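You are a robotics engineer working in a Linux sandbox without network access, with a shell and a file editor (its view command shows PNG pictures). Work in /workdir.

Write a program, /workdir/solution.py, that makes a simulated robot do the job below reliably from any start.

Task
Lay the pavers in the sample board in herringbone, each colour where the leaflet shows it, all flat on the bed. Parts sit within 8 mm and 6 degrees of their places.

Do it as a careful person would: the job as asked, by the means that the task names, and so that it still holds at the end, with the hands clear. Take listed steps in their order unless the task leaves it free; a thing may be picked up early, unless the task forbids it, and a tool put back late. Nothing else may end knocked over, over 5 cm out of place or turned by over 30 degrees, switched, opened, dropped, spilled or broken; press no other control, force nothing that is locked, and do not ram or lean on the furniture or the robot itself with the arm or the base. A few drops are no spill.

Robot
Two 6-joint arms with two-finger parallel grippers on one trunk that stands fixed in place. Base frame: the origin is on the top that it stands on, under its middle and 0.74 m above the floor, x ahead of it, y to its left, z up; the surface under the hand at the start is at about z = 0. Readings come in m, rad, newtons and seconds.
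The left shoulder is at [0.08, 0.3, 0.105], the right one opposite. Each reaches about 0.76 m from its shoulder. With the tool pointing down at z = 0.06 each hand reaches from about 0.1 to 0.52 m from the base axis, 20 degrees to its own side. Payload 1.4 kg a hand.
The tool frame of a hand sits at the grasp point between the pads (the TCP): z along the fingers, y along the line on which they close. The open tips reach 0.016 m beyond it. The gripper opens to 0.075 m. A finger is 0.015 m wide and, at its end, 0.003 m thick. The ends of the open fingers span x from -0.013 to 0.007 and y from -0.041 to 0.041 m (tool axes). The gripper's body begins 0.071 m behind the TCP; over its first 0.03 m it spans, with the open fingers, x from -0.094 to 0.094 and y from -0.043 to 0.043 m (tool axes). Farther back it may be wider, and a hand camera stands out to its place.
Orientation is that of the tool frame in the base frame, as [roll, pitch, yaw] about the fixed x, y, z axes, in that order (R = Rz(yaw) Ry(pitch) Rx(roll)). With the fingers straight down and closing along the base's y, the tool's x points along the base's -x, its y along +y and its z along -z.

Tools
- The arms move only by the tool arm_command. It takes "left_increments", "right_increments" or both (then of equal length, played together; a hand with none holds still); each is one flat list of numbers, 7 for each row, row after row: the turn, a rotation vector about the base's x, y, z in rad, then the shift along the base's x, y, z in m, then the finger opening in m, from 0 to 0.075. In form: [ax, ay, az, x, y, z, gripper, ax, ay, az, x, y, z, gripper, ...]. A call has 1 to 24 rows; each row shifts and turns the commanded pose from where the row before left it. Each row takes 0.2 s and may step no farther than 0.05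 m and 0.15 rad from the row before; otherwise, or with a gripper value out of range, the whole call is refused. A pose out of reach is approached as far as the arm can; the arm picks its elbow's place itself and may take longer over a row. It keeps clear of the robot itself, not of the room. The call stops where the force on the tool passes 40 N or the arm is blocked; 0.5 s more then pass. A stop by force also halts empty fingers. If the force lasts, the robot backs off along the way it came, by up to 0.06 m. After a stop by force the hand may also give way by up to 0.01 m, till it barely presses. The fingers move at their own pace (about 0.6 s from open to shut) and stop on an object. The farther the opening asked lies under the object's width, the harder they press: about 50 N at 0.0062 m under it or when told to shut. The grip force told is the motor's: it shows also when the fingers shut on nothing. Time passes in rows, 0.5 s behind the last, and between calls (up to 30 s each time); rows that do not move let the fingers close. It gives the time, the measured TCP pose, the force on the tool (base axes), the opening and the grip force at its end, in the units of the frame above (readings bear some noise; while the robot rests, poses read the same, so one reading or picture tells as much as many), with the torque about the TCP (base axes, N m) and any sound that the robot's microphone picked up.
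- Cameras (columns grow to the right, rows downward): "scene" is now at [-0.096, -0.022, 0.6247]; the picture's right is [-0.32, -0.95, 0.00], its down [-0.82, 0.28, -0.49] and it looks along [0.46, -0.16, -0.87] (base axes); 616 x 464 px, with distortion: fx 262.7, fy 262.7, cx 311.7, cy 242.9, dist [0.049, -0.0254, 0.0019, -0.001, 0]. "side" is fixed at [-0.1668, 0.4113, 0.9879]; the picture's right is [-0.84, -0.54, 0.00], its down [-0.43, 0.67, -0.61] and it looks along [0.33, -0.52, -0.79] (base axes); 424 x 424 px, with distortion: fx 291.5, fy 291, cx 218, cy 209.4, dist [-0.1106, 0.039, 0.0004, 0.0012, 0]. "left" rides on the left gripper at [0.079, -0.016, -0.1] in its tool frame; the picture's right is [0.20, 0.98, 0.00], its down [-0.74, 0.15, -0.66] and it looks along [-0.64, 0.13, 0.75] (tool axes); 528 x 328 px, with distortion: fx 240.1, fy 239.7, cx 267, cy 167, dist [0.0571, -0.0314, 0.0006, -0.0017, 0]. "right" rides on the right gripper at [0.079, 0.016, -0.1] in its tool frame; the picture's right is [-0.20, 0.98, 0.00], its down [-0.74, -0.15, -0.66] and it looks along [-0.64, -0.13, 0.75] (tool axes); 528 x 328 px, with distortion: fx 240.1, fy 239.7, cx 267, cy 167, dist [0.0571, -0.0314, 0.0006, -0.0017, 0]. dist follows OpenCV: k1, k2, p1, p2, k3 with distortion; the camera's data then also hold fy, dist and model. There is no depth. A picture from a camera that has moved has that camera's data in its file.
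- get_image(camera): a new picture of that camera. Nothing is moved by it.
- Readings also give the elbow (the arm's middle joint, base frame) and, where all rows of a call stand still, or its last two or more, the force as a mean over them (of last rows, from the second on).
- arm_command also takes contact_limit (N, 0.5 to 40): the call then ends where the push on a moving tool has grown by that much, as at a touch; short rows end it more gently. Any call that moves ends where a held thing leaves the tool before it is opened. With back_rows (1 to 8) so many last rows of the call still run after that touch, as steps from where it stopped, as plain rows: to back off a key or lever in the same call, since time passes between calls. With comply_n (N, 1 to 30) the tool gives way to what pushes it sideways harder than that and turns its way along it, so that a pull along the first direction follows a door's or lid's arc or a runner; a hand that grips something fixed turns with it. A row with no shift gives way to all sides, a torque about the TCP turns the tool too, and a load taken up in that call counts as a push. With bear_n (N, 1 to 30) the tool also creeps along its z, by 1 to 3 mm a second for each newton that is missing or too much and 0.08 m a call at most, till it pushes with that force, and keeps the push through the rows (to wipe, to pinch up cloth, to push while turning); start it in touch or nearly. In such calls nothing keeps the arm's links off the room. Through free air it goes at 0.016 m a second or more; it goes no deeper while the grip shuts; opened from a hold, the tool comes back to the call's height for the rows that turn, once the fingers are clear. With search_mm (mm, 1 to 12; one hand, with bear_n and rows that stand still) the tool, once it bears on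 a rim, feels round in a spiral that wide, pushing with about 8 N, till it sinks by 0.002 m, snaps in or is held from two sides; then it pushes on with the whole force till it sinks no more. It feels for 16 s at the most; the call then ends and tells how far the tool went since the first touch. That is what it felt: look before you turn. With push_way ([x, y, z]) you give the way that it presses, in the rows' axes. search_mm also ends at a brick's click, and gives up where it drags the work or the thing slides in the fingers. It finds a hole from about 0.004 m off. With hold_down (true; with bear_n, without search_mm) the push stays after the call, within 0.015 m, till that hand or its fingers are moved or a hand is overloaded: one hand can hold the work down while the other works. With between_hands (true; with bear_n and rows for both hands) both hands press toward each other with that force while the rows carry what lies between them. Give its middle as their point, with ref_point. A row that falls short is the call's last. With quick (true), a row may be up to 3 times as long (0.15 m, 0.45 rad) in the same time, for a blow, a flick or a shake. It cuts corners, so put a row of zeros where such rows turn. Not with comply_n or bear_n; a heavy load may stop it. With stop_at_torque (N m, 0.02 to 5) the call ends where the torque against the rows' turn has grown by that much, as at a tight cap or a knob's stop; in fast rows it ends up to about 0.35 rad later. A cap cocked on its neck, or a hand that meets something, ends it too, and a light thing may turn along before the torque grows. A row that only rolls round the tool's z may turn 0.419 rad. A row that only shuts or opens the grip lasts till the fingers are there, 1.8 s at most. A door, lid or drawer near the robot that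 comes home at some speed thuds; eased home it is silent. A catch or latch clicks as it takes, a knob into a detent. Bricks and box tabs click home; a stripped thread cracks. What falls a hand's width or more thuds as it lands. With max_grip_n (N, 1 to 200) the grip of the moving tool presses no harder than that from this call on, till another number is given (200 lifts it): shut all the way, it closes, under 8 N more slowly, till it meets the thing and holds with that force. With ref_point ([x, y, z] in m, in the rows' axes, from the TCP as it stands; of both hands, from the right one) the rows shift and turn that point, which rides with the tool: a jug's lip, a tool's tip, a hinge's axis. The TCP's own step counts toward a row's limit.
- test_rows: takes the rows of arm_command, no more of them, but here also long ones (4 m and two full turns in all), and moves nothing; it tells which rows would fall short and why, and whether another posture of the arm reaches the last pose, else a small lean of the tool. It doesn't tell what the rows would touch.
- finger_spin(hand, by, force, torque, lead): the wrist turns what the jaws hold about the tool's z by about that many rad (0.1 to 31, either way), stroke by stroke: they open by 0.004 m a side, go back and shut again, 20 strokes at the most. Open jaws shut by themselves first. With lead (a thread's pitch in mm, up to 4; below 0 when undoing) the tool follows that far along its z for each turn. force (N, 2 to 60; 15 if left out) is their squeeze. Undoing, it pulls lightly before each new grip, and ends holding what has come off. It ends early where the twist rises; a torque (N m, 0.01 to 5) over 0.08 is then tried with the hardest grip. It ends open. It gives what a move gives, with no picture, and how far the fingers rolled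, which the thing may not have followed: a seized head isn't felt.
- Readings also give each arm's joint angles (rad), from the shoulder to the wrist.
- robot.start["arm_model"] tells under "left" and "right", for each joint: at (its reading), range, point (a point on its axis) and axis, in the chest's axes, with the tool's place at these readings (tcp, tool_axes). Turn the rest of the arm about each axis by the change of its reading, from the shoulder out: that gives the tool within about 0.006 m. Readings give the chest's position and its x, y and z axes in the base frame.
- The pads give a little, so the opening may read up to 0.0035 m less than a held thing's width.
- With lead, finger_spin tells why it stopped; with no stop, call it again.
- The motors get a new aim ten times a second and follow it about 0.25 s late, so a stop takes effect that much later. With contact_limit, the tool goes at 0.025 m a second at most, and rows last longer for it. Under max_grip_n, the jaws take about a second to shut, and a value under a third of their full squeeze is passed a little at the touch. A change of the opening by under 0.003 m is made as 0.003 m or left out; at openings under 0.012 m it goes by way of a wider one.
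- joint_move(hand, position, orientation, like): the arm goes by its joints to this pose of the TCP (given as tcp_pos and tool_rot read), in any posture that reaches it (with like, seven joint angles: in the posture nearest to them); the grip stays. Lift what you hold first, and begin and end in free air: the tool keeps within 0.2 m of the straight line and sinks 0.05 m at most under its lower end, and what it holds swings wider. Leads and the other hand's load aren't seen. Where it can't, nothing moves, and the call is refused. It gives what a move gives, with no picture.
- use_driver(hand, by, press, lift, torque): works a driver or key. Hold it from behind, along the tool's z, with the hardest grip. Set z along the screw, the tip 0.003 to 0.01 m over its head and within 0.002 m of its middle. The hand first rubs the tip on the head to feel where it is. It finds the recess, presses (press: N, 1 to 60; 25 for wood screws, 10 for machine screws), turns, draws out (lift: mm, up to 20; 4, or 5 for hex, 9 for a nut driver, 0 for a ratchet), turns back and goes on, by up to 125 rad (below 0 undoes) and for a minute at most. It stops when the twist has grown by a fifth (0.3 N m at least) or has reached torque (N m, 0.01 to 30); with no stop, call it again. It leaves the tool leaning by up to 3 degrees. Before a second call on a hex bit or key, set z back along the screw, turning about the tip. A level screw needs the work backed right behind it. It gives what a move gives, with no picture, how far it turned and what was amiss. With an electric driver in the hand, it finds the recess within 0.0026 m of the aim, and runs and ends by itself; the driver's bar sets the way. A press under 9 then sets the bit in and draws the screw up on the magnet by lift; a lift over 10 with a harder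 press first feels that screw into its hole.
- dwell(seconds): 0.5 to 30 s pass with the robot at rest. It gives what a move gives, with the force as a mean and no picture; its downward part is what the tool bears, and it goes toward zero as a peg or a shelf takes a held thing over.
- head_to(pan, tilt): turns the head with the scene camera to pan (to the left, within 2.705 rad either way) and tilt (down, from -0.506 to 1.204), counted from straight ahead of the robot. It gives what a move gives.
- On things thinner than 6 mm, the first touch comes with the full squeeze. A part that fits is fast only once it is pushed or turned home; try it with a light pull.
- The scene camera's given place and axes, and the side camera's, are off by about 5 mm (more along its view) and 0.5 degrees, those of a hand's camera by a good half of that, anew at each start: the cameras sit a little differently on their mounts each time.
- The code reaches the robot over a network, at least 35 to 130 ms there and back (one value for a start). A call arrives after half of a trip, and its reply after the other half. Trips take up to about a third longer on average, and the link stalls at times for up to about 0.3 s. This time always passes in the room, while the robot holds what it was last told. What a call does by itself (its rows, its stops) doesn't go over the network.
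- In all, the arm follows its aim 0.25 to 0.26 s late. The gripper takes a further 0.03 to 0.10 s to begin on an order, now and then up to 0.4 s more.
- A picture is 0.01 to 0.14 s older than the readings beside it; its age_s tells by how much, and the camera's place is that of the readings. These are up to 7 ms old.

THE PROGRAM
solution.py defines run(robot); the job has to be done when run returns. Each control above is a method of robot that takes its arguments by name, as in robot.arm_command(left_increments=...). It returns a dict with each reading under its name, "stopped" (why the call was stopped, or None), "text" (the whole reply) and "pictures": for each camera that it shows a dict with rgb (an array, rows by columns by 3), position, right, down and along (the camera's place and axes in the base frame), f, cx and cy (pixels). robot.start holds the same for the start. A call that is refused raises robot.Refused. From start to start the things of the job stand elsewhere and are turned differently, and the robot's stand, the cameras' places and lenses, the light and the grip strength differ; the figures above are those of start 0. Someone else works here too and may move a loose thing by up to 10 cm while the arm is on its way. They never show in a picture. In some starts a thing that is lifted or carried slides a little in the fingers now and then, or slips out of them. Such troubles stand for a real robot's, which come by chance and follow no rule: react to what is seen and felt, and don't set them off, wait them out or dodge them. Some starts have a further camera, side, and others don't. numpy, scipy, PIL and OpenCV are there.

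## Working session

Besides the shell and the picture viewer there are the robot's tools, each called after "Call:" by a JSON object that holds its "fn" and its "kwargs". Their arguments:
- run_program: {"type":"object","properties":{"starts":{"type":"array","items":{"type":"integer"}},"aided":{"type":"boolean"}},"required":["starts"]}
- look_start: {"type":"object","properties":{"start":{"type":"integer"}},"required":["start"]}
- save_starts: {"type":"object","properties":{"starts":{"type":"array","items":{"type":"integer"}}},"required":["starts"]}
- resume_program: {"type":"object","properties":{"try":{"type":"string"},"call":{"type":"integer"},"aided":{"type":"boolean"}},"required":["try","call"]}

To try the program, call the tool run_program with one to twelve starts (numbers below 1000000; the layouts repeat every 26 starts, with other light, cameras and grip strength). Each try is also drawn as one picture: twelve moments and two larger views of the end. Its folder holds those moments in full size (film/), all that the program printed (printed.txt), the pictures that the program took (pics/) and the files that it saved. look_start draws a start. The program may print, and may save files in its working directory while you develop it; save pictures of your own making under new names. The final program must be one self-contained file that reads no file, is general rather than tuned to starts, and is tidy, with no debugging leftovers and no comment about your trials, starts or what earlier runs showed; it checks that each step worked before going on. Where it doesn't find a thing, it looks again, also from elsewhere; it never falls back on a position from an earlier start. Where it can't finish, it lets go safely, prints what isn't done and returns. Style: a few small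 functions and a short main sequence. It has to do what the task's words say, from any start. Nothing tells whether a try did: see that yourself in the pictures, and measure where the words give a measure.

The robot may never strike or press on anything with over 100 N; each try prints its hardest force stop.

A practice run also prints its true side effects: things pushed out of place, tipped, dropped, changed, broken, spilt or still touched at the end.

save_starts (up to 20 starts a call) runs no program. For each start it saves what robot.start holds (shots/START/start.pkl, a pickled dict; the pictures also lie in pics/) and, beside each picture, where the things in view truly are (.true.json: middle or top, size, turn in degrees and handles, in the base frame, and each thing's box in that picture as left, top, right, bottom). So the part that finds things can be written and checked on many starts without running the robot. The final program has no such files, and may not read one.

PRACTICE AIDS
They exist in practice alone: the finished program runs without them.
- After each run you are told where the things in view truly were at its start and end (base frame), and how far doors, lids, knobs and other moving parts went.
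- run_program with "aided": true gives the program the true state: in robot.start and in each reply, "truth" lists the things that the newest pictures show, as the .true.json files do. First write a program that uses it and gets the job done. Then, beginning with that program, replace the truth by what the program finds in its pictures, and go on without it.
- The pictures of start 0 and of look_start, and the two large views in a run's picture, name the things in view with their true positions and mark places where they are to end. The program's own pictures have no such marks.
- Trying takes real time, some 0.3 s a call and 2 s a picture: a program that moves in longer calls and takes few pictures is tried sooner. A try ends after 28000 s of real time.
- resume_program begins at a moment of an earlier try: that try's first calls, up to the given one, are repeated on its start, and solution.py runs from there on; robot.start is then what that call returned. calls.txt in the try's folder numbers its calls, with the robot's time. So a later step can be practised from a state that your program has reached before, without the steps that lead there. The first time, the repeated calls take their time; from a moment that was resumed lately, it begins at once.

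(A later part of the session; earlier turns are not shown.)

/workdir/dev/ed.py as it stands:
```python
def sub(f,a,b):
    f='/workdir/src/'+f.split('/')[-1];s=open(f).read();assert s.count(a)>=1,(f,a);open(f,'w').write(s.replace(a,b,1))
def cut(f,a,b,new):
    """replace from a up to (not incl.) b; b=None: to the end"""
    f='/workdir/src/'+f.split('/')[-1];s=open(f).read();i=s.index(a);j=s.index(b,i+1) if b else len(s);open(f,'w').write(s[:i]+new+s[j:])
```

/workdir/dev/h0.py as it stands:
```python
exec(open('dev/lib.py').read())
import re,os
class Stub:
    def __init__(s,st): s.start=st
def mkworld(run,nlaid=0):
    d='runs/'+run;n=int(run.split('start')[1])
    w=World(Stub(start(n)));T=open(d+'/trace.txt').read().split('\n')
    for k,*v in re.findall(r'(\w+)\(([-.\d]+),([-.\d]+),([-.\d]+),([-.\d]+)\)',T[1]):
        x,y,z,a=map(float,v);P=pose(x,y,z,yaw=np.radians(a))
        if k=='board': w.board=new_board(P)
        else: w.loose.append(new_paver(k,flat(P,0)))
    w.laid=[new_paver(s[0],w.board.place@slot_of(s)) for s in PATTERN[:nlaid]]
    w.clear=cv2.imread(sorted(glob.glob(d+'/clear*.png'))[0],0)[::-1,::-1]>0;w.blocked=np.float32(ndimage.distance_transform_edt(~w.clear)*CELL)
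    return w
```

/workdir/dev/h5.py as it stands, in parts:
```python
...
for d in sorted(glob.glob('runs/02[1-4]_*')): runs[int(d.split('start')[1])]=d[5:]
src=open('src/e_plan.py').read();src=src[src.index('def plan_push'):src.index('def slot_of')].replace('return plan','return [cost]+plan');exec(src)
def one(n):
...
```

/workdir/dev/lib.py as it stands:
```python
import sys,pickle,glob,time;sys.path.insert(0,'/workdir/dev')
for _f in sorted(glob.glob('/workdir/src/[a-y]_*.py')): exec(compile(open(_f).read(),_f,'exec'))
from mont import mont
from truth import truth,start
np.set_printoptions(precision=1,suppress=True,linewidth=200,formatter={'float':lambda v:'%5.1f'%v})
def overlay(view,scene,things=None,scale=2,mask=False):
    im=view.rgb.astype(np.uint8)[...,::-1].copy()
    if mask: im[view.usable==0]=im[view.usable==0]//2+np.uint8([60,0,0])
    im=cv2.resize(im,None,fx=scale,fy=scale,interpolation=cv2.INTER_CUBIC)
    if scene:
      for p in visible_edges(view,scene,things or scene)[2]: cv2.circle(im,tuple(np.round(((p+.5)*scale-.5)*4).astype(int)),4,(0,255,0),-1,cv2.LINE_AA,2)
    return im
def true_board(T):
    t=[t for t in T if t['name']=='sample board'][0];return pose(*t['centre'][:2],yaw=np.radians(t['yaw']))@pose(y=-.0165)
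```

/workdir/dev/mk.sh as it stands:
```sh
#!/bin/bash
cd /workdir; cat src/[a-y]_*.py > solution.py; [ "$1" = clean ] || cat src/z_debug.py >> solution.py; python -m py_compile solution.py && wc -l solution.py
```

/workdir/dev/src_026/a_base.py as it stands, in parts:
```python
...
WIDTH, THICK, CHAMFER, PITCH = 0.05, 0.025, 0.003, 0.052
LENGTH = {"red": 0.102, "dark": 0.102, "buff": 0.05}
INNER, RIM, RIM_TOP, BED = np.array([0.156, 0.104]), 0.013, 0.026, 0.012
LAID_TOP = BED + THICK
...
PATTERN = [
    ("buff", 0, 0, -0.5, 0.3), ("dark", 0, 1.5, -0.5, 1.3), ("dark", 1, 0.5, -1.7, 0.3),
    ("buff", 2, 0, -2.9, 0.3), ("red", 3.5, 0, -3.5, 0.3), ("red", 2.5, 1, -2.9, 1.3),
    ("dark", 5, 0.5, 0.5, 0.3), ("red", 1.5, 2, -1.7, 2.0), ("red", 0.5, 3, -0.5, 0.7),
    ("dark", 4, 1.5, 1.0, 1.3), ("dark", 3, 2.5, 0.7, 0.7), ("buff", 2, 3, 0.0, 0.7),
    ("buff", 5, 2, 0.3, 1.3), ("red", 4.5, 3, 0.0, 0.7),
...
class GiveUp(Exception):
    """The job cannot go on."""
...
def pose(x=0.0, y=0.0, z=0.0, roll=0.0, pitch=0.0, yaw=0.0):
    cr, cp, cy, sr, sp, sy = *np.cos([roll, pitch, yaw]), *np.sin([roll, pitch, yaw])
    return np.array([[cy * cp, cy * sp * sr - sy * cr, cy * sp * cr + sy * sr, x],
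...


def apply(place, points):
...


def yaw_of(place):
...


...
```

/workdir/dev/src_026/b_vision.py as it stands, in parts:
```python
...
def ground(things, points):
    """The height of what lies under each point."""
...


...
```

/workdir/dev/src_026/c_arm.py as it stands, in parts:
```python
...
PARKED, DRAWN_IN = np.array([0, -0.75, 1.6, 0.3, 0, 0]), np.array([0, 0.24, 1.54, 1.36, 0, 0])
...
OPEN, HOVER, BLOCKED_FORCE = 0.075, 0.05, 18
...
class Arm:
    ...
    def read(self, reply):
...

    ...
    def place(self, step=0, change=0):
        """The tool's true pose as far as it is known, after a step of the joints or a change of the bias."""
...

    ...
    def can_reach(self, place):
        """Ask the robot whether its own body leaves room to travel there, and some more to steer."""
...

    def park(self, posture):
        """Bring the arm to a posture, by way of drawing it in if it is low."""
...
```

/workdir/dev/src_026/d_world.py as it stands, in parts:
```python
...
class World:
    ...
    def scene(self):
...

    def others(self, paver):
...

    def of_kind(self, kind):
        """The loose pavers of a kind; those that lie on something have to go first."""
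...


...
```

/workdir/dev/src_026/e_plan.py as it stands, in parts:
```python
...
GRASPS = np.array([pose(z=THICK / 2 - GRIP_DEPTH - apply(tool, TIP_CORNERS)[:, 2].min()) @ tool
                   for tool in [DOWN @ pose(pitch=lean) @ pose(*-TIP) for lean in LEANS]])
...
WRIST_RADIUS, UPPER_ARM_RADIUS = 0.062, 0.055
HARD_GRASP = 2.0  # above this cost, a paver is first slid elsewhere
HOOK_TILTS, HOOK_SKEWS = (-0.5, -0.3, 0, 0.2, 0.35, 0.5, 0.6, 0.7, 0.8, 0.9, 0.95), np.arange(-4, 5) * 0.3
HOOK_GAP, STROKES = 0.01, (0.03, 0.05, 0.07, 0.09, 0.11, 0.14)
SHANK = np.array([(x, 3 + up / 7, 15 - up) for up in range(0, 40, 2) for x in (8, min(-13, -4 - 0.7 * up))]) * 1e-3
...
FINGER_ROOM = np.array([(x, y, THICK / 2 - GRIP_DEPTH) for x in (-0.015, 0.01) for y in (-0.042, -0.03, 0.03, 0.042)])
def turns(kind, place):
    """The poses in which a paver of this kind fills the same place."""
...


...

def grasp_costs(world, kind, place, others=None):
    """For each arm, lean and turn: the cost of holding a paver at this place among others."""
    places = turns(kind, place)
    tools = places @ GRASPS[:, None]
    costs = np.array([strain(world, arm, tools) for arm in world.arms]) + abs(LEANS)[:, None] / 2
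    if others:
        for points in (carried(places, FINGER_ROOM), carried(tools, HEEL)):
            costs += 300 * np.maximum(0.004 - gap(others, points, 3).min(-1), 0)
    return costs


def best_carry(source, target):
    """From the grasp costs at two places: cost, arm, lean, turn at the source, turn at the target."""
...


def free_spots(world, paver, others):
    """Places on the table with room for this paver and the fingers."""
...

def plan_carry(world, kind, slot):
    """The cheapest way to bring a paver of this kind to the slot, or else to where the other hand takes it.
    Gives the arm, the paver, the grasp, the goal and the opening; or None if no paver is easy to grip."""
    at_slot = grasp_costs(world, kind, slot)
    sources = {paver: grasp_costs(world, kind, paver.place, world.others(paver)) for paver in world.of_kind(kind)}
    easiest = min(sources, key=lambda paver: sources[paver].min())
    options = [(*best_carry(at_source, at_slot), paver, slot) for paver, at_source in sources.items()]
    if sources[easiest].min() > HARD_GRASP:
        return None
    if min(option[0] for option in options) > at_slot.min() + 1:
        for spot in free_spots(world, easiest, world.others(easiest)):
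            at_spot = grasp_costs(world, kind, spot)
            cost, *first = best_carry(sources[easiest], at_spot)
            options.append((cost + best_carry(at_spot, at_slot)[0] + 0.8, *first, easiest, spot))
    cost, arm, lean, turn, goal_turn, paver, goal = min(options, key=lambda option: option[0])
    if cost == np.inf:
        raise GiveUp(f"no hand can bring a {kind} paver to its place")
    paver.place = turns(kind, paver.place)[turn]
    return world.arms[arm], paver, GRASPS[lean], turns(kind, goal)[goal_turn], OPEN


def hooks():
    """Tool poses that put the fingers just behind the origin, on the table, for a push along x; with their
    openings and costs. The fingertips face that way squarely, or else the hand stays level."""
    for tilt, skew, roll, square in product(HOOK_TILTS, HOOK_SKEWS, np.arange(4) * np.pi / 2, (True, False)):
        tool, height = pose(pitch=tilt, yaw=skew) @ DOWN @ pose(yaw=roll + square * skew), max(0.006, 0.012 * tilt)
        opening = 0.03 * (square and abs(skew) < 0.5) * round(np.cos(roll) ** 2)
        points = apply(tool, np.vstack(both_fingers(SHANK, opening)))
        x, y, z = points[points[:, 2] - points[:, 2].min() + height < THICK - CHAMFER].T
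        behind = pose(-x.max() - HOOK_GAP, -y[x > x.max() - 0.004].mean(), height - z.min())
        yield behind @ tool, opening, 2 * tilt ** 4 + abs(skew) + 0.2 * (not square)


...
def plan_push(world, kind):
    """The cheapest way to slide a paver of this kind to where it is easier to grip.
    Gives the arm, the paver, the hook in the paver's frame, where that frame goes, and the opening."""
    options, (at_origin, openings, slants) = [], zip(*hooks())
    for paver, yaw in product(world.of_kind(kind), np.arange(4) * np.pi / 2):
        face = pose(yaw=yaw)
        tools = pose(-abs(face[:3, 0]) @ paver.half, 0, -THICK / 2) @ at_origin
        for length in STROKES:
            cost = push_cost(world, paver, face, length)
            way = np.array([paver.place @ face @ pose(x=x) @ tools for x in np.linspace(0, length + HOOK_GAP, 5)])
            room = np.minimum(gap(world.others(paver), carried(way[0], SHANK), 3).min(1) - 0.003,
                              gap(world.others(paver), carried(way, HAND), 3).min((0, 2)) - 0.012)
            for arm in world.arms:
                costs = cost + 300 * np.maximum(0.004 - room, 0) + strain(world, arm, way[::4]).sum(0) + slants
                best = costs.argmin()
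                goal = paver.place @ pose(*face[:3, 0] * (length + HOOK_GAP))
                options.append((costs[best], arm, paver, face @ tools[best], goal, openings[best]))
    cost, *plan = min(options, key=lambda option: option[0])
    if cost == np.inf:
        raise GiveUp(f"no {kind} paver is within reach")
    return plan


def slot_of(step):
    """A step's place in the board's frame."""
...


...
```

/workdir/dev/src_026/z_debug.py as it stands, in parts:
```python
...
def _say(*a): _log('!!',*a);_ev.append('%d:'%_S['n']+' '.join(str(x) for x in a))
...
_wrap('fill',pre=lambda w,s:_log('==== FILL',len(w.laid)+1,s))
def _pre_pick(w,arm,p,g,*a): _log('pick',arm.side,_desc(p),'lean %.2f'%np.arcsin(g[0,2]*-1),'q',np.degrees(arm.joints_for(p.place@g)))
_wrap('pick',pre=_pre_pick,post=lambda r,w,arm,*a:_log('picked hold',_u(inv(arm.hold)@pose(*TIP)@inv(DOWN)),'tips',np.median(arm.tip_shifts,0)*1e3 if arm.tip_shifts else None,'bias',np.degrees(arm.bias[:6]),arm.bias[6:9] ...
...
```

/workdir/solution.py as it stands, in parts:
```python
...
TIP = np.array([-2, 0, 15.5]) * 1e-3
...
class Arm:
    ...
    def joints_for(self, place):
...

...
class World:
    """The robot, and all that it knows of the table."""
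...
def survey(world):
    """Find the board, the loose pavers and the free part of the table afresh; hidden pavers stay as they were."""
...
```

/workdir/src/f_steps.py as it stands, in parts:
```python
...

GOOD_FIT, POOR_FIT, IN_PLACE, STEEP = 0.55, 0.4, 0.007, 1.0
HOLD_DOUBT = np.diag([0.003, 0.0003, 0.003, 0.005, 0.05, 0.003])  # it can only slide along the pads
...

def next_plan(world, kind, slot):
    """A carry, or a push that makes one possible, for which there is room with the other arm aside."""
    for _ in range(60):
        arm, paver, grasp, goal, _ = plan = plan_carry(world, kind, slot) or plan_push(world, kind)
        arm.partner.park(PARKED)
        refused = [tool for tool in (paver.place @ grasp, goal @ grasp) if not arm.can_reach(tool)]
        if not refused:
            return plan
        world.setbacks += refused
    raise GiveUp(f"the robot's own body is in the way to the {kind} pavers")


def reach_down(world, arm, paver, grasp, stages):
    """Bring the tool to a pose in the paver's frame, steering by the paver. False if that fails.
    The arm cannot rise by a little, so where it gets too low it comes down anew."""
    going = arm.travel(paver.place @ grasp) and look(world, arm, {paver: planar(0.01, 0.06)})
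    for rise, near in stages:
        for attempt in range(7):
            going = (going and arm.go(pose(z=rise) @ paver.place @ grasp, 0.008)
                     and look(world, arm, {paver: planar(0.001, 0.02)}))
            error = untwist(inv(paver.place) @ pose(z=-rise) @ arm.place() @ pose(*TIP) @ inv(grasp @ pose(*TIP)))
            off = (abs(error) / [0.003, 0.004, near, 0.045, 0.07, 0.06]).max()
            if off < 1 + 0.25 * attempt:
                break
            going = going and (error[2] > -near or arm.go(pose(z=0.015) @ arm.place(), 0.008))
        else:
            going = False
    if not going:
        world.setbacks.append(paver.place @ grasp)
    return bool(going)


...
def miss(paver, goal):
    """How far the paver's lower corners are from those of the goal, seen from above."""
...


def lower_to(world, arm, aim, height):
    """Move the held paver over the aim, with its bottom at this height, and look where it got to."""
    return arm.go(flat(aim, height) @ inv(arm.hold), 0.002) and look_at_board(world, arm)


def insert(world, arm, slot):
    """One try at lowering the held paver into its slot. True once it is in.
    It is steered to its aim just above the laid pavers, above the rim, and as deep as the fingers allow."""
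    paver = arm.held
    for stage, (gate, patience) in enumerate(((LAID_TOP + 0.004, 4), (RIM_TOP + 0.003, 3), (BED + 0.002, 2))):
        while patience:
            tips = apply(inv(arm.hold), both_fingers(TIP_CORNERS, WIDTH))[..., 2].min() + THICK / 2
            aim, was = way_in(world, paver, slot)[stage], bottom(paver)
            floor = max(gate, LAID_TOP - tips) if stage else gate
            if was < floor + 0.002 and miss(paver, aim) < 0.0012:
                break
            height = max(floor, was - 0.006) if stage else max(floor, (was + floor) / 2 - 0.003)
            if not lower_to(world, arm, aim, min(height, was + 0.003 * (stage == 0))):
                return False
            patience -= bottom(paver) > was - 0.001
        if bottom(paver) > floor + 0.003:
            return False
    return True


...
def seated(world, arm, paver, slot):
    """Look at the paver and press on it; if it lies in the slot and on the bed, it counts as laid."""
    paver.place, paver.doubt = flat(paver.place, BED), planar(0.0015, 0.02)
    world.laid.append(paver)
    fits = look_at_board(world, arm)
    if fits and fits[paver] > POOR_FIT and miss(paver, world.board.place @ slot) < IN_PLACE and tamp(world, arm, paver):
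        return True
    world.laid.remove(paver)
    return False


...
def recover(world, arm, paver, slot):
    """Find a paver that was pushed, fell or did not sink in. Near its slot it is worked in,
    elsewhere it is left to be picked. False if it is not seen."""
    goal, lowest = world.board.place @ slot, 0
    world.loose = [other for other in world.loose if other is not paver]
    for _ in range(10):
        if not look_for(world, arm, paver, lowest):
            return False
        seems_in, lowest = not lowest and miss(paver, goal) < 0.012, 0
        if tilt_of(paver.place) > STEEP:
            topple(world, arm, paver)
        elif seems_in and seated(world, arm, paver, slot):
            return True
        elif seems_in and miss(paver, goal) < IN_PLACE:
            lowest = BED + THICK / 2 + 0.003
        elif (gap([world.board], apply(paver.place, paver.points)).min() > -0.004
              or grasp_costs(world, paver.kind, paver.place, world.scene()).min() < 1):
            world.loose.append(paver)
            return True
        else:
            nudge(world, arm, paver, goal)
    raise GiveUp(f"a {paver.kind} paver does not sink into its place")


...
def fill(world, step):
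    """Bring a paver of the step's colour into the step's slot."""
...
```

```bash
cd /workdir && awk '$1>=36 && $1<=170' runs/027_start106/trace.txt | grep -E 'lower|laid|FILL|pick|!!|feel|tamp|slid' | cut -c1-180
```

```text
  41   65.5 picked hold [ -0.6   0.4   0.3   0.3   2.4  -0.3] tips [  5.6   2.3   0.2] bias [ -0.2   0.5  -0.1  -0.1   1.4  -0.2] [  1.2  -3.5  -1.4]
  47   76.0 lower 50 err [  1.2   0.4  54.0  -1.1  -0.3  -0.2] miss 1.4 aim [-128.0  76.0] lag [-6, 7, -8, 1, 20, 8]
  49   78.2 lower 44 err [  0.2   2.7  46.2  -1.4   0.0  -0.0] miss 2.4 aim [-128.0  76.0] lag [-5, 11, -10, -1, 20, 10]
  51   80.1 lower 41 err [  0.2   0.1  42.5  -2.4  -0.1   0.2] miss 0.6 aim [-128.0  76.0] lag [-5, 12, -8, 5, 22, 7]
  53   82.1 lower 35 err [  0.2   1.6  39.7  -2.4   0.0   0.1] miss 1.2 aim [-128.0  76.0] lag [-4, 21, -9, -3, 20, 7]
  55   84.1 lower 33 err [  0.0   1.1  33.4  -3.1  -0.1   0.2] miss 0.5 aim [-128.0  76.0] lag [-4, 22, -11, 0, 23, 7]
  57   85.7 lower 29 err [ -0.1   0.7  26.8  -4.0  -0.2   0.2] miss 0.3 aim [-128.0  76.0] lag [-4, 13, -7, -8, 22, 9]
  59   87.3 lower 25 err [  0.2   0.7  27.1  -3.5   0.4   0.2] miss 0.2 aim [-130.2  78.2] lag [-4, 15, -7, -9, 22, 8]
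  68   98.4   feel [473.5 -188.9  33.0] at [474.3 -187.8  39.5] [2.9, 1.4, 2.4]
  70  101.5 tamp True 2.5 [2.9, 1.4, 2.4] 
  70  101.5 laid True 5.2,-2.5,-0.2 miss 5.7
  70  101.5 ==== FILL 2 ('dark', 0, 1.5, -0.5, 1.3)
  72  101.5 pick right dark(0.313,0.030,0.013,151) lean -0.00 q [ 58.5  34.1  82.5  64.1  -1.2  92.9]
  86  123.2 picked hold [ -0.3   0.3   2.2   0.5   1.4  -0.1] tips [  5.6   2.3   0.2] bias [ -0.1  -0.2   0.2  -0.4   0.6  -0.7] [  0.5  -2.2  -2.6]
  93  135.7 lower 50 err [ -4.2   5.5  54.0  -1.2  -0.7  -0.2] miss 5.4 aim [-128.0  -3.6] lag [-1, 18, -15, 19, 13, 11]
  95  138.1 lower 44 err [ -1.5   3.0  42.1  -3.8  -1.5   0.0] miss 2.3 aim [-128.0  -3.6] lag [-4, 12, -14, 25, 14, 12]
  98  142.2 lower 41 err [  0.3  -1.1  40.4  -0.5  -0.4   0.3] miss 1.4 aim [-128.0  -4.2] lag [-2, -43, 12, 2, 13, 8]
 100  144.2 lower 34 err [  0.9  -0.4  34.3   0.0   0.0  -0.1] miss 1.0 aim [-128.0  -2.6] lag [-2, -39, 9, 2, 14, 8]
 102  146.0 lower 29 err [  0.9   0.8  29.4   0.1   0.1  -0.0] miss 0.9 aim [-128.0  -3.1] lag [-2, -38, 11, 0, 19, 9]
 104  147.4 lower 29 err [ -0.1   0.6  28.5  -0.0   0.4   0.0] miss 0.6 aim [-128.0  -3.8] lag [-1, -37, 9, 4, 17, 8]
 106  149.2 lower 24 err [  0.2   0.8  24.3   0.0   1.0   0.2] miss 0.9 aim [-130.2  -4.0] lag [-2, -37, 11, 1, 19, 7]
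 114  158.8   feel [394.6 -181.7  33.0] at [394.2 -181.1  36.4] [2.5, 0.4, 0.1]
 116  161.9 tamp True -0.6 [2.5, 0.4, 0.1] 
 116  161.9 laid True 3.4,-5.6,-0.2 | -0.6,-3.8,-0.3 miss 5.3
 116  161.9 ==== FILL 3 ('dark', 1, 0.5, -1.7, 0.3)
 118  161.9 pick right dark(0.306,-0.602,0.013,-116) lean -0.00 q [-56.4  32.2  84.8  63.4  -0.4 -58.1]
 131  179.5 picked hold [ -1.6   0.3   2.0   0.1   1.1  -0.1] tips [  5.6   2.3   0.2] bias [ -0.1  -0.3   0.2  -0.7   0.6  -1.1] [  1.5  -1.5  -2.6]
 137  189.7 lower 49 err [ -0.9   2.0  50.2  -2.1  -0.6  -0.0] miss 1.6 aim [-74.3  50.0] lag [-2, 7, -22, 23, -6, 7]
 139  191.7 lower 42 err [ -0.0   1.5  44.2  -2.8  -1.0   0.1] miss 1.0 aim [-74.4  50.0] lag [-2, 11, -17, 20, -9, 6]
 141  193.9 lower 35 err [  1.9   1.4  33.6  -2.8  -1.1  -0.2] miss 2.4 aim [-76.6  50.0] lag [6, 5, 7, 5, -9, -10]
 143  195.8 lower 29 err [  0.3   1.8  29.5  -2.6  -1.1  -0.4] miss 1.5 aim [-76.7  50.0] lag [8, 6, 8, 7, -8, -5]
 145  197.4 lower 27 err [ -0.3   0.5  25.0  -2.7  -1.1   0.2] miss 0.2 aim [-76.7  50.0] lag [8, 5, 3, 11, -8, 9]
 147  199.0 lower 22 err [ -0.3  -1.2  23.5  -2.5  -1.3   0.2] miss 1.9 aim [-76.7  52.2] lag [6, 5, 8, 1, -8, 8]
 149  200.6 lower 21 err [ -0.1  -2.0  19.4  -2.6  -1.4   0.2] miss 2.7 aim [-76.8  52.2] lag [7, 4, 3, -3, -9, -8]
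 151  202.2 lower 16 err [ -0.2  -1.9  19.2  -2.5  -1.3   0.2] miss 2.6 aim [-76.8  52.2] lag [7, 5, 10, -18, -11, -9]
 153  203.8 lower 16 err [ -0.2  -1.9  19.1  -2.5  -1.4   0.2] miss 2.6 aim [-76.9  52.2] lag [6, 6, 17, -34, -11, -8]
 162  215.7   feel [446.7 -236.8  33.0] at [445.6 -236.3  35.8] [0.4, -0.3, 3.8]
 164  218.9 tamp True -1.2 [0.4, -0.3, 3.8] 
 164  218.9 laid True 2.0,-7.3,0.1 | -2.2,-5.3,-0.3 | 1.2,-2.3,0.0 miss 2.9
 164  218.9 ==== FILL 4 ('buff', 2, 0, -2.9, 0.3)
 166  218.9 pick right buff(0.432,-0.614,0.013,-149) lean 0.15 q [-48.3  47.2  62.0  69.9   8.2 -99.7]
```

```bash
cd /workdir && ls runs/027_start106/ov*c.jpg | head -40 | tr '\n' ' '; cat dev/pics.py
```

```text
runs/027_start106/ov0030c.jpg runs/027_start106/ov0033c.jpg runs/027_start106/ov0035c.jpg runs/027_start106/ov0037c.jpg runs/027_start106/ov0045c.jpg runs/027_start106/ov0047c.jpg runs/027_start106/ov0049c.jpg runs/027_start106/ov0051c.jpg runs/027_start106/ov0053c.jpg runs/027_start106/ov0055c.jpg runs/027_start106/ov0057c.jpg runs/027_start106/ov0059c.jpg runs/027_start106/ov0064c.jpg runs/027_start106/ov0068c.jpg runs/027_start106/ov0078c.jpg runs/027_start106/ov0080c.jpg runs/027_start106/ov0082c.jpg runs/027_start106/ov0091c.jpg runs/027_start106/ov0093c.jpg runs/027_start106/ov0095c.jpg runs/027_start106/ov0098c.jpg runs/027_start106/ov0100c.jpg runs/027_start106/ov0102c.jpg runs/027_start106/ov0104c.jpg runs/027_start106/ov0106c.jpg runs/027_start106/ov0111c.jpg runs/027_start106/ov0114c.jpg runs/027_start106/ov0122c.jpg runs/027_start106/ov0125c.jpg runs/027_start106/ov0127c.jpg runs/027_start106/ov0135c.jpg runs/027_start106/ov0137c.jpg runs/027_start106/ov0139c.jpg runs/027_start106/ov0141c.jpg runs/027_start106/ov0143c.jpg runs/027_start106/ov0145c.jpg runs/027_start106/ov0147c.jpg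 runs/027_start106/ov0149c.jpg runs/027_start106/ov0151c.jpg runs/027_start106/ov0153c.jpg exec(open('dev/lib.py').read())
# pics.py run lo hi cols scale
L=pickle.load(open(sys.argv[1]+'/log.pkl','rb'));ims=[];lab=[]
for n in range(int(sys.argv[2]),int(sys.argv[3])+1):
    if L[n][0]=='get_image': ims.append(list(L[n][2]['pictures'].values())[0]['rgb'][...,::-1].copy());lab.append(n)
mont(ims,'/tmp/a.png',int(sys.argv[4]),float(sys.argv[5]),lab)
```

```bash
cd /workdir && python - <<'E'
import cv2,numpy as np
ims=[cv2.imread(f'runs/027_start106/ov{n:04d}c.jpg') for n in (59,64,68,106,111,114)]
cv2.imwrite('/tmp/a.png',cv2.resize(np.vstack([np.hstack(ims[i:i+2]) for i in (0,2,4)]),None,fx=.75,fy=.75,interpolation=cv2.INTER_AREA))
E
awk '$1>=59 && $1<=70' runs/027_start106/trace.txt | cut -c1-180; awk '$1>=104 && $1<=116' runs/027_start106/trace.txt | cut -c1-180
```

```text
  59   87.3   align held [ -0.0   0.0  -0.0   0.0  -0.0  -0.0] 0.73 sd [  0.0   0.0   0.0   0.0   0.0   0.0]
  59   87.3   align held [ -0.1   0.0  -0.0  -0.1   0.4   0.1] 0.75 sd [  0.3   0.2   0.4   0.3   0.6   0.2]
  59   87.3   align cam [  0.1  -0.2  -0.2   0.0  -0.0  -0.0] 0.86 sd [  0.2   0.2   0.4   0.1   0.1   0.1]
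  59   87.3 lower 25 err [  0.2   0.7  27.1  -3.5   0.4   0.2] miss 0.2 aim [-130.2  78.2] lag [-4, 15, -7, -9, 22, 8]
  64   92.5   align cam [  0.1   0.7   0.1  -0.1   0.1   0.2] 0.78 0.66 sd [  0.4   0.4   0.6   0.2   0.2   0.1]
  67   98.4   go True tip [474.9 -188.1  41.4] err [  1.4   0.7   6.3] F [2.9, 1.4, 2.4]
  68   98.4   align cam [  0.3  -0.7  -0.2   0.0  -0.0  -0.1] 0.83 0.71 sd [  0.2   0.2   0.3   0.1   0.2   0.1]
  68   98.4   feel [473.5 -188.9  33.0] at [474.3 -187.8  39.5] [2.9, 1.4, 2.4]
  70  101.5 tamp True 2.5 [2.9, 1.4, 2.4] 
  70  101.5 laid True 5.2,-2.5,-0.2 miss 5.7
  70  101.5 ==== FILL 2 ('dark', 0, 1.5, -0.5, 1.3)
 104  147.4   align held [  0.0   0.0   0.0   0.0   0.0  -0.0] 0.90 sd [  0.0   0.0   0.0   0.0   0.0   0.0]
 104  147.4   align held [  0.0  -0.0  -0.1  -0.0  -0.2   0.0] 0.91 sd [  0.1   0.1   0.3   0.3   0.3   0.1]
 104  147.4   align cam [ -0.1   0.0  -0.0   0.0   0.0  -0.0] 0.89 0.36 sd [  0.8   0.2   0.9   0.1   0.3   0.1]
 104  147.4 lower 29 err [ -0.1   0.6  28.5  -0.0   0.4   0.0] miss 0.6 aim [-128.0  -3.8] lag [-1, -37, 9, 4, 17, 8]
 105  149.2   go True tip [394.5 -182.1  39.1] err [  0.7  -0.3   0.4] F [2.6, 1.6, -2.1]
 106  149.2   align held [  0.0   0.0   0.0  -0.0   0.0  -0.0] 0.91 sd [  0.0   0.0   0.0   0.0   0.0   0.0]
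 106  149.2   align held [  0.0  -0.1  -0.1  -0.0  -0.2   0.0] 0.91 sd [  0.1   0.1   0.3   0.3   0.3   0.1]
 106  149.2   align cam [ -0.1   0.0   0.1   0.0   0.0  -0.0] 0.90 0.42 sd [  0.8   0.2   0.8   0.1   0.3   0.1]
 106  149.2 lower 24 err [  0.2   0.8  24.3   0.0   1.0   0.2] miss 0.9 aim [-130.2  -4.0] lag [-2, -37, 11, 1, 19, 7]
 111  154.4   align cam [ -0.6  -0.4  -0.3  -0.0   0.0   0.3] 0.89 0.56 0.90 sd [  0.7   0.2   0.5   0.1   0.2   0.1]
 113  158.8   go True tip [395.3 -182.4  38.4] err [  0.7  -0.7   3.3] F [2.5, 0.4, 0.1]
 114  158.8   align cam [  1.2   1.3  -0.1   0.0   0.2  -0.1] 0.91 0.01 0.91 sd [  0.6   0.1   0.3   0.1   0.2   0.1]
 114  158.8   feel [394.6 -181.7  33.0] at [394.2 -181.1  36.4] [2.5, 0.4, 0.1]
 116  161.9 tamp True -0.6 [2.5, 0.4, 0.1] 
 116  161.9 laid True 3.4,-5.6,-0.2 | -0.6,-3.8,-0.3 miss 5.3
 116  161.9 ==== FILL 3 ('dark', 1, 0.5, -1.7, 0.3)
```

View /tmp/a.png

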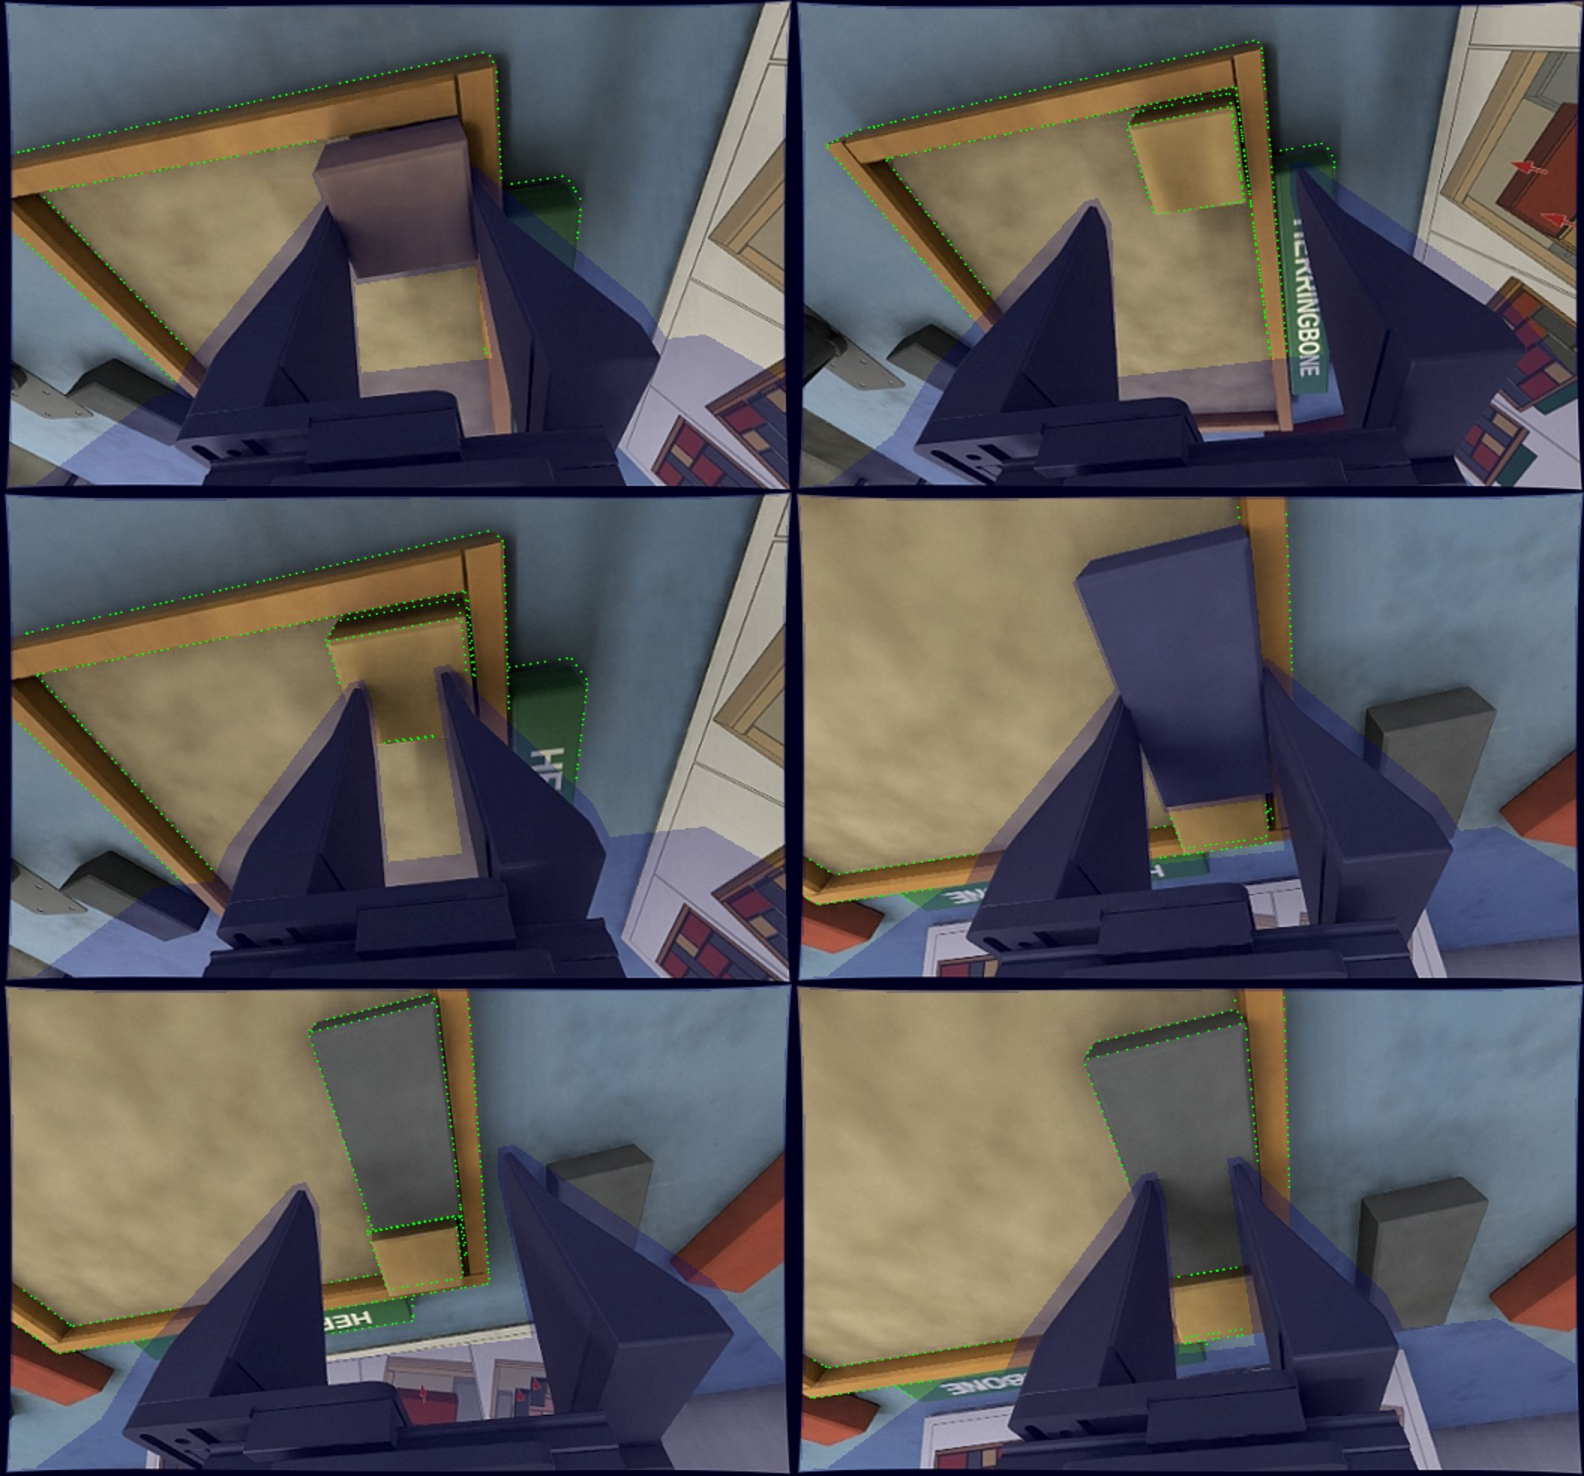

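```bash
cd /workdir && cat dev/score.py; python dev/score.py runs/021_* runs/022_* runs/023_* runs/024_*
```

```text
exec(open('dev/lib.py').read())
# aided runs: true offsets of the laid pavers from their nominal places (last truth of each thing)
for d in sys.argv[1:]:
    L=pickle.load(open(d+'/log.pkl','rb'));T=[]
    for n in range(len(L)-1,max(len(L)-120,0),-1):
        for t in L[n][2].get('truth',[]):
            if not any(norm(np.subtract(t['centre'],o['centre']))<.02 and t['name']==o['name'] for o in T): T.append(t)
    B=true_board(T);out=[]
    for s in PATTERN:
        nom=B@slot_of((*s[:3],0,0));t=min([t for t in T if 'paver' in t['name']],key=lambda t:norm(np.subtract(t['centre'],nom[:3,3])))
        out.append((norm(np.subtract(t['centre'],nom[:3,3])[:2])*1e3,abs((t['yaw']-np.degrees(yaw_of(nom))+45)%90-45),t['centre'][2]*1e3,t['tilt']))
    o=np.array(out);print(d[-12:],'max dist %.1f yaw %.1f z %.1f tilt %.1f'%tuple(o.max(0)),'mean dist %.1f'%o[:,0].mean())
s/021_start0 max dist 3.4 yaw 1.0 z 25.0 tilt 0.0 mean dist 1.9
s/021_start1 max dist 4.5 yaw 3.0 z 25.0 tilt 0.0 mean dist 2.1
/021_start11 max dist 4.7 yaw 2.0 z 25.0 tilt 0.0 mean dist 1.8
/021_start12 max dist 4.3 yaw 1.0 z 25.0 tilt 0.0 mean dist 2.2
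/021_start17 max dist 57.3 yaw 1.0 z 25.0 tilt 0.0 mean dist 5.6
/021_start19 max dist 4.6 yaw 2.0 z 25.0 tilt 0.0 mean dist 2.0
s/021_start2 max dist 3.4 yaw 1.0 z 25.0 tilt 0.0 mean dist 1.3
/021_start20 max dist 3.1 yaw 2.0 z 25.0 tilt 0.0 mean dist 2.0
/021_start21 max dist 4.0 yaw 2.0 z 25.0 tilt 0.0 mean dist 2.2
/021_start25 max dist 4.3 yaw 1.0 z 25.0 tilt 0.0 mean dist 2.4
s/021_start5 max dist 4.3 yaw 1.0 z 25.0 tilt 0.0 mean dist 2.6
s/021_start6 max dist 3.8 yaw 2.0 z 25.0 tilt 0.0 mean dist 2.0
/022_start10 max dist 3.0 yaw 1.0 z 25.0 tilt 0.0 mean dist 1.7
/022_start13 max dist 3.6 yaw 2.0 z 25.0 tilt 0.0 mean dist 2.1
/022_start14 max dist 3.4 yaw 1.0 z 25.0 tilt 0.0 mean dist 1.6
/022_start15 max dist 4.7 yaw 1.0 z 25.0 tilt 0.0 mean dist 2.4
/022_start16 max dist 3.1 yaw 1.0 z 25.0 tilt 0.0 mean dist 1.8
/022_start17 max dist 5.7 yaw 1.0 z 25.0 tilt 0.0 mean dist 2.5
/022_start18 max dist 4.9 yaw 1.0 z 25.0 tilt 0.0 mean dist 2.3
/022_start22 max dist 5.1 yaw 1.0 z 25.0 tilt 0.0 mean dist 2.2
s/022_start3 max dist 4.3 yaw 2.0 z 25.0 tilt 0.0 mean dist 2.0
s/022_start4 max dist 3.7 yaw 1.0 z 25.0 tilt 0.0 mean dist 2.0
s/022_start8 max dist 5.4 yaw 2.0 z 25.0 tilt 0.0 mean dist 2.0
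s/022_start9 max dist 4.9 yaw 1.0 z 25.0 tilt 0.0 mean dist 2.2
/023_start14 max dist 6.3 yaw 2.0 z 25.0 tilt 180.0 mean dist 2.3
/023_start15 max dist 3.8 yaw 1.0 z 25.0 tilt 0.0 mean dist 2.5
/023_start16 max dist 80.1 yaw 2.0 z 25.0 tilt 0.0 mean dist 11.3
/023_start22 max dist 5.3 yaw 2.0 z 25.0 tilt 0.0 mean dist 2.5
/023_start24 max dist 4.7 yaw 1.0 z 25.0 tilt 180.0 mean dist 2.3
s/023_start3 max dist 187.1 yaw 37.0 z 108.0 tilt 36.0 mean dist 94.8
s/023_start4 max dist 4.0 yaw 1.0 z 25.0 tilt 0.0 mean dist 2.6
s/023_start7 max dist 82.6 yaw 2.0 z 25.0 tilt 0.0 mean dist 21.5
s/024_start0 max dist 82.1 yaw 1.0 z 25.0 tilt 0.0 mean dist 12.3
s/024_start1 max dist 81.8 yaw 30.0 z 42.0 tilt 39.0 mean dist 12.5
/024_start11 max dist 5.3 yaw 2.0 z 25.0 tilt 0.0 mean dist 2.8
/024_start12 max dist 3.8 yaw 1.0 z 25.0 tilt 0.0 mean dist 1.8
s/024_start2 max dist 3.3 yaw 2.0 z 25.0 tilt 0.0 mean dist 1.8
/024_start20 max dist 4.4 yaw 1.0 z 25.0 tilt 0.0 mean dist 2.1
s/024_start5 max dist 4.2 yaw 2.0 z 25.0 tilt 0.0 mean dist 1.9
s/024_start6 max dist 14.0 yaw 7.0 z 35.0 tilt 180.0 mean dist 2.4
```

```bash
cd /workdir && grep -E 'board\(' runs/027_start111/trace.txt | cut -c1-600; grep -E '!!' runs/027_start111/trace.txt | cut -c1-100;  awk '$1>=686 && $1<=712' runs/027_start111/trace.txt | grep -v 'align held' | cut -c1-180
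```

```text
  24   33.5 board(0.420,0.102,0.000,86) buff(0.271,-0.238,0.013,60) buff(0.451,-0.326,0.013,58) dark(0.174,-0.072,0.013,78) buff(0.172,0.217,0.013,40) dark(0.480,0.380,0.013,96) dark(0.397,0.611,0.013,4) dark(0.318,-0.344,0.013,159) dark(0.423,-0.215,0.013,116) buff(0.447,0.494,0.013,35) red(0.559,-0.337,0.013,24) red(0.180,0.071,0.013,161) red(0.596,0.391,0.013,141) red(0.197,0.462,0.013,80)
 814 1053.5 board(0.420,0.102,0.000,86) red(0.177,-0.331,0.013,78)
  24   33.5 !! survey 13 + 0
  30   52.0 !! pick failed
  35   55.4 !! recover True
 434  533.7 !! push
 459  570.9 !! recover True
 698  895.5 !! pick failed
 703  898.8 !! recover True
 814 1053.5 !! survey 1 + 13
 816 1053.5 !! push
 838 1099.2 !! recover True
 688  884.0   go True tip [495.8  70.0  43.4] err [  1.1   0.5   4.9] F [-0.7, 0.2, 1.2]
 689  884.0   align cam [  1.6   0.6   0.7  -0.3   0.3  -0.0] 0.81 0.77 0.75 0.75 0.28 0.66 0.64 0.00 0.61 0.71 0.00 0.85 0.89 sd [  0.3   0.2   0.3   0.1   0.1   0.1]
 689  884.0   feel [494.6  69.5  33.0] at [494.9  68.3  38.4] [-0.7, 0.2, 1.2]
 691  887.1 tamp True 1.4 [-0.7, 0.2, 1.2] 
 691  887.1 laid True 2.1,-0.3,-0.2 | -0.8,-0.5,-1.7 | 1.2,1.4,-0.1 | -1.8,1.2,-0.0 | -3.9,0.3,-0.3 | 2.1,1.7,-0.4 | -0.5,0.2,1.6 | -1.3,3.3,1.0 | 1.0,-1.4,-1.2 | 0.4,0.9,-0.4 | 0.
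 691  887.1 ==== FILL 13 ('buff', 5, 2, 0.3, 1.3)
 692  887.1   test []
 693  887.1   test []
 693  887.1 pick left buff(0.295,-0.174,0.013,56) lean 0.30 q [-54.6  50.1  58.8  63.6 -18.1 112.0]
 698  895.5   align cam [  0.5   0.1  -0.3  -0.1  -0.2   0.3] 0.91 sd [  4.7   4.7   1.6   0.9   0.7   0.9]
 698  895.5   go False tip [291.9 -174.4  64.9] err [ -3.0  -2.4  30.1] F None
 698  895.5 !! pick failed
 702  898.8   align cam [  0.6  -2.4   0.2   0.3   0.0   0.1] 0.87 0.49 0.00 0.00 0.00 0.00 0.00 0.00 0.00 0.00 0.00 0.00 0.00 sd [  2.2   2.1   1.5   0.6   0.6   0.7]
 703  898.8 fallen 0.91 buff(0.296,-0.174,0.013,60) tilt 0  0
 703  898.8 !! recover True
 707  913.3   test []
 708  913.3   test []
 708  913.3 pick right buff(0.296,-0.174,0.013,60) lean -0.00 q [ 32.5   8.5 117.2  53.4   1.2  24.2]
 712  922.0   align cam [  0.2  -0.4  -3.0   0.1   0.3  -0.1] 0.92 sd [  4.9   4.8   0.8   0.8   0.7   1.1]
```

```bash
cd /workdir && cp -r src dev/src_027 && python - <<'E'
exec(open('dev/ed.py').read())
sub('e_plan.py','''HARD_GRASP = 2.0  # above this cost, a paver is first slid elsewhere
''','''HARD_GRASP = 2.0  # above this cost, a paver is first slid elsewhere
GRIP_SPOTS = np.array([0, -0.27, 0.27])  # along the paver, as shares of its length
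''')
sub('e_plan.py','''def grasp_costs(world, kind, place, others=None):
    """For each arm, lean and turn: the cost of holding a paver at this place among others."""
    places = turns(kind, place)
''','''def grasp_costs(world, kind, place, others=None, offset=0):
    """For each arm, lean and turn: the cost of holding a paver at this place among others, so far off its middle."""
    places = turns(kind, place) @ pose(x=offset)
''')
cut('e_plan.py','def plan_carry','def hooks','''def plan_carry(world, kind, slot, limit):
    """The cheapest way to bring a paver of this kind to the slot, or else to where it can be gripped anew.
    Gives the arm, the paver, the grasp, the goal and the opening; or None if all grasps cost over the limit."""
    at_slot, sources = grasp_costs(world, kind, slot), {}
    for paver, offset in product(world.of_kind(kind), GRIP_SPOTS * LENGTH[kind]):
        costs = grasp_costs(world, kind, paver.place, world.others(paver), offset) + 1.2 * (offset != 0)
        sources[paver, offset] = np.where(costs < limit, costs, np.inf)
    options = [(*best_carry(sources[paver, 0], at_slot), paver, 0, slot) for paver in world.of_kind(kind)]
    paver, offset = min(sources, key=lambda key: sources[key].min())
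    if sources[paver, offset].min() == np.inf:
        return None
    if min(option[0] for option in options) > at_slot.min() + 1:
        for spot in free_spots(world, paver, world.others(paver)):
            at_spot = {each: grasp_costs(world, kind, spot, offset=each) for each in {0, offset}}
            cost, *first = best_carry(sources[paver, offset], at_spot[offset])
            options.append((cost + best_carry(at_spot[0], at_slot)[0] + 0.8, *first, paver, offset, spot))
    cost, arm, lean, turn, goal_turn, paver, offset, goal = min(options, key=lambda option: option[0])
    if cost == np.inf:
        raise GiveUp(f"no hand can bring a {kind} paver to its place")
    paver.place = turns(kind, paver.place)[turn]
    return world.arms[arm], paver, pose(x=offset) @ GRASPS[lean], turns(kind, goal)[goal_turn], OPEN


''')
sub('e_plan.py','''    Gives the arm, the paver, the hook in the paver's frame, where that frame goes, and the opening."""''','''    Gives the arm, the paver, the hook in the paver's frame, where that frame goes, and the opening; or None."""''')
sub('e_plan.py','''    if cost == np.inf:
        raise GiveUp(f"no {kind} paver is within reach")
    return plan
''','''    return plan if cost < np.inf else None
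''')
cut('f_steps.py','def next_plan','def reach_down','''def has_room(world, arm, paver, grasp, goal):
    """Whether the robot lets the hand get to both ends of a plan, with the other arm aside."""
    arm.partner.park(PARKED)
    refused = [tool for tool in (paver.place @ grasp, goal @ grasp) if not arm.can_reach(tool)]
    world.setbacks += refused
    return not refused


def next_plan(world, kind, slot):
    """A carry, or a push that makes one possible. The longer none is found, the harder a grasp is put up with."""
    for limit in HARD_GRASP + np.arange(60) / 5:
        plan = plan_carry(world, kind, slot, limit) or plan_push(world, kind)
        if plan and has_room(world, *plan[:4]):
            return plan
    raise GiveUp(f"no {kind} paver is within reach")


''')
sub('f_steps.py','''GOOD_FIT, POOR_FIT, IN_PLACE, STEEP = 0.55, 0.4, 0.007, 1.0''','''GOOD_FIT, POOR_FIT, STEEP = 0.55, 0.4, 1.0''')
sub('f_steps.py','''def lower_to(''','''def in_place(paver, goal):
    turn = min(abs(yaw_of(inv(place) @ paver.place)) for place in turns(paver.kind, goal))
    return miss(paver, goal) < 0.007 and turn < 0.08


def lower_to(''')
sub('f_steps.py','''miss(paver, world.board.place @ slot) < IN_PLACE and tamp''','''in_place(paver, world.board.place @ slot) and tamp''')
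sub('f_steps.py','''miss(paver, goal) < IN_PLACE:''','''in_place(paver, goal):''')
sub('f_steps.py','''            floor = max(gate, LAID_TOP - tips) if stage else gate
''','''            beside = max(ground(world.scene(), apply(aim, FINGER_ROOM * [1.5, 1, 1])).max(), RIM_TOP + 0.004)
            floor = max(gate, beside - tips) if stage else gate
''')
E
python - <<'E'
import os
os.chdir('/workdir')
exec(open('dev/h0.py').read())
L=pickle.load(open('runs/027_start102/log.pkl','rb'))
start=lambda n:L[0][2]
w=mkworld('027_start102',13)
p=[p for p in w.loose if abs(p.place[0,3])<.02][0];w.loose=[p]
for x,y in ((-.006,-.101),(-.004,-.104),(-.001,-.111),(-.012,-.095)):
    p.place=pose(x,y,THICK/2,yaw=np.radians(155));t=time.time()
    r=plan_carry(w,'red',w.board.place@slot_of(PATTERN[13]),2)
    print(r and (r[0].side,r[2][:3,3]*1e3,r[2][0,2],r[3][:3,3]*1e3),time.time()-t)
E
```

```text
('left', array([ 23.2,   0.0,  17.9]), np.float64(0.14943813247359933), array([130.0, -90.0,  12.5])) 2.2401599884033203
('left', array([ 23.2,   0.0,  17.9]), np.float64(0.14943813247359933), array([130.0, -90.0,  12.5])) 2.1921262741088867
('right', array([ -2.0,   0.0,  17.5]), np.float64(1.2246467991473532e-16), array([205.2, -209.4,  24.5])) 1.232956886291504
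None 0.007409095764160156
```

```bash
cd /workdir && python - <<'E'
exec(open('dev/ed.py').read())
sub('f_steps.py','''            beside = max(ground(world.scene(), apply(aim, FINGER_ROOM * [1.5, 1, 1])).max(), RIM_TOP + 0.004)
            floor = max(gate, beside - tips) if stage else gate
''','''            floor = max(gate, LAID_TOP - tips) if stage else gate
''')
sub('e_plan.py','''np.where(costs < limit, costs, np.inf)''','''costs + 5 * (costs > limit)''')
sub('e_plan.py','''.min() == np.inf:
        return None''','''.min() > limit:
        return None''')
sub('z_debug.py',"""'lean %.2f'%np.arcsin(g[0,2]*-1),'q',np.degrees(arm.joints_for(p.place@g)))""","""'lean %.2f'%np.arcsin(g[0,2]*-1),'q',np.degrees(arm.joints_for(p.place@g)));abs(apply(g,TIP)[0])>.005 and _say('END %.0f'%(apply(g,TIP)[0]*1e3))""")
E
cat > dev/exp14.py <<'E'

# ---- practice only: fetch the paver nearest to the pole, then the two farthest ones, and lay them
def _run(robot):
    world = World(robot);survey(world)
    far=lambda p:-min(norm(p.place[:2,3]-a.foot[:2,3]) for a in world.arms)
    todo=[min(world.loose,key=lambda p:norm(p.place[:2,3])),*sorted(world.loose,key=far)[:2]]
    spots=[p.place[:3,3].copy() for p in todo];steps={'red':[PATTERN[13],PATTERN[8],PATTERN[4]],'dark':[PATTERN[1],PATTERN[6],PATTERN[10]],'buff':[PATTERN[0],PATTERN[3],PATTERN[12]]}
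    of=World.of_kind
    for p in todo:
        cur=[p]
        def of_kind(s,kind):
            c=of(s,kind)
            if c: cur[0]=cur[0] if cur[0] in c else min(c,key=lambda q:norm(q.place[:3,3]-cur[0].place[:3,3]))
            return c and cur[:]
        World.of_kind=of_kind
        try: fill(world,steps[p.kind].pop(0))
        except GiveUp as e: _say('GIVEUP',e)
    _say('laid',len(world.laid))
E
dev/mk.sh; cat dev/exp14.py >> solution.py
```

```text
1534 solution.py
```

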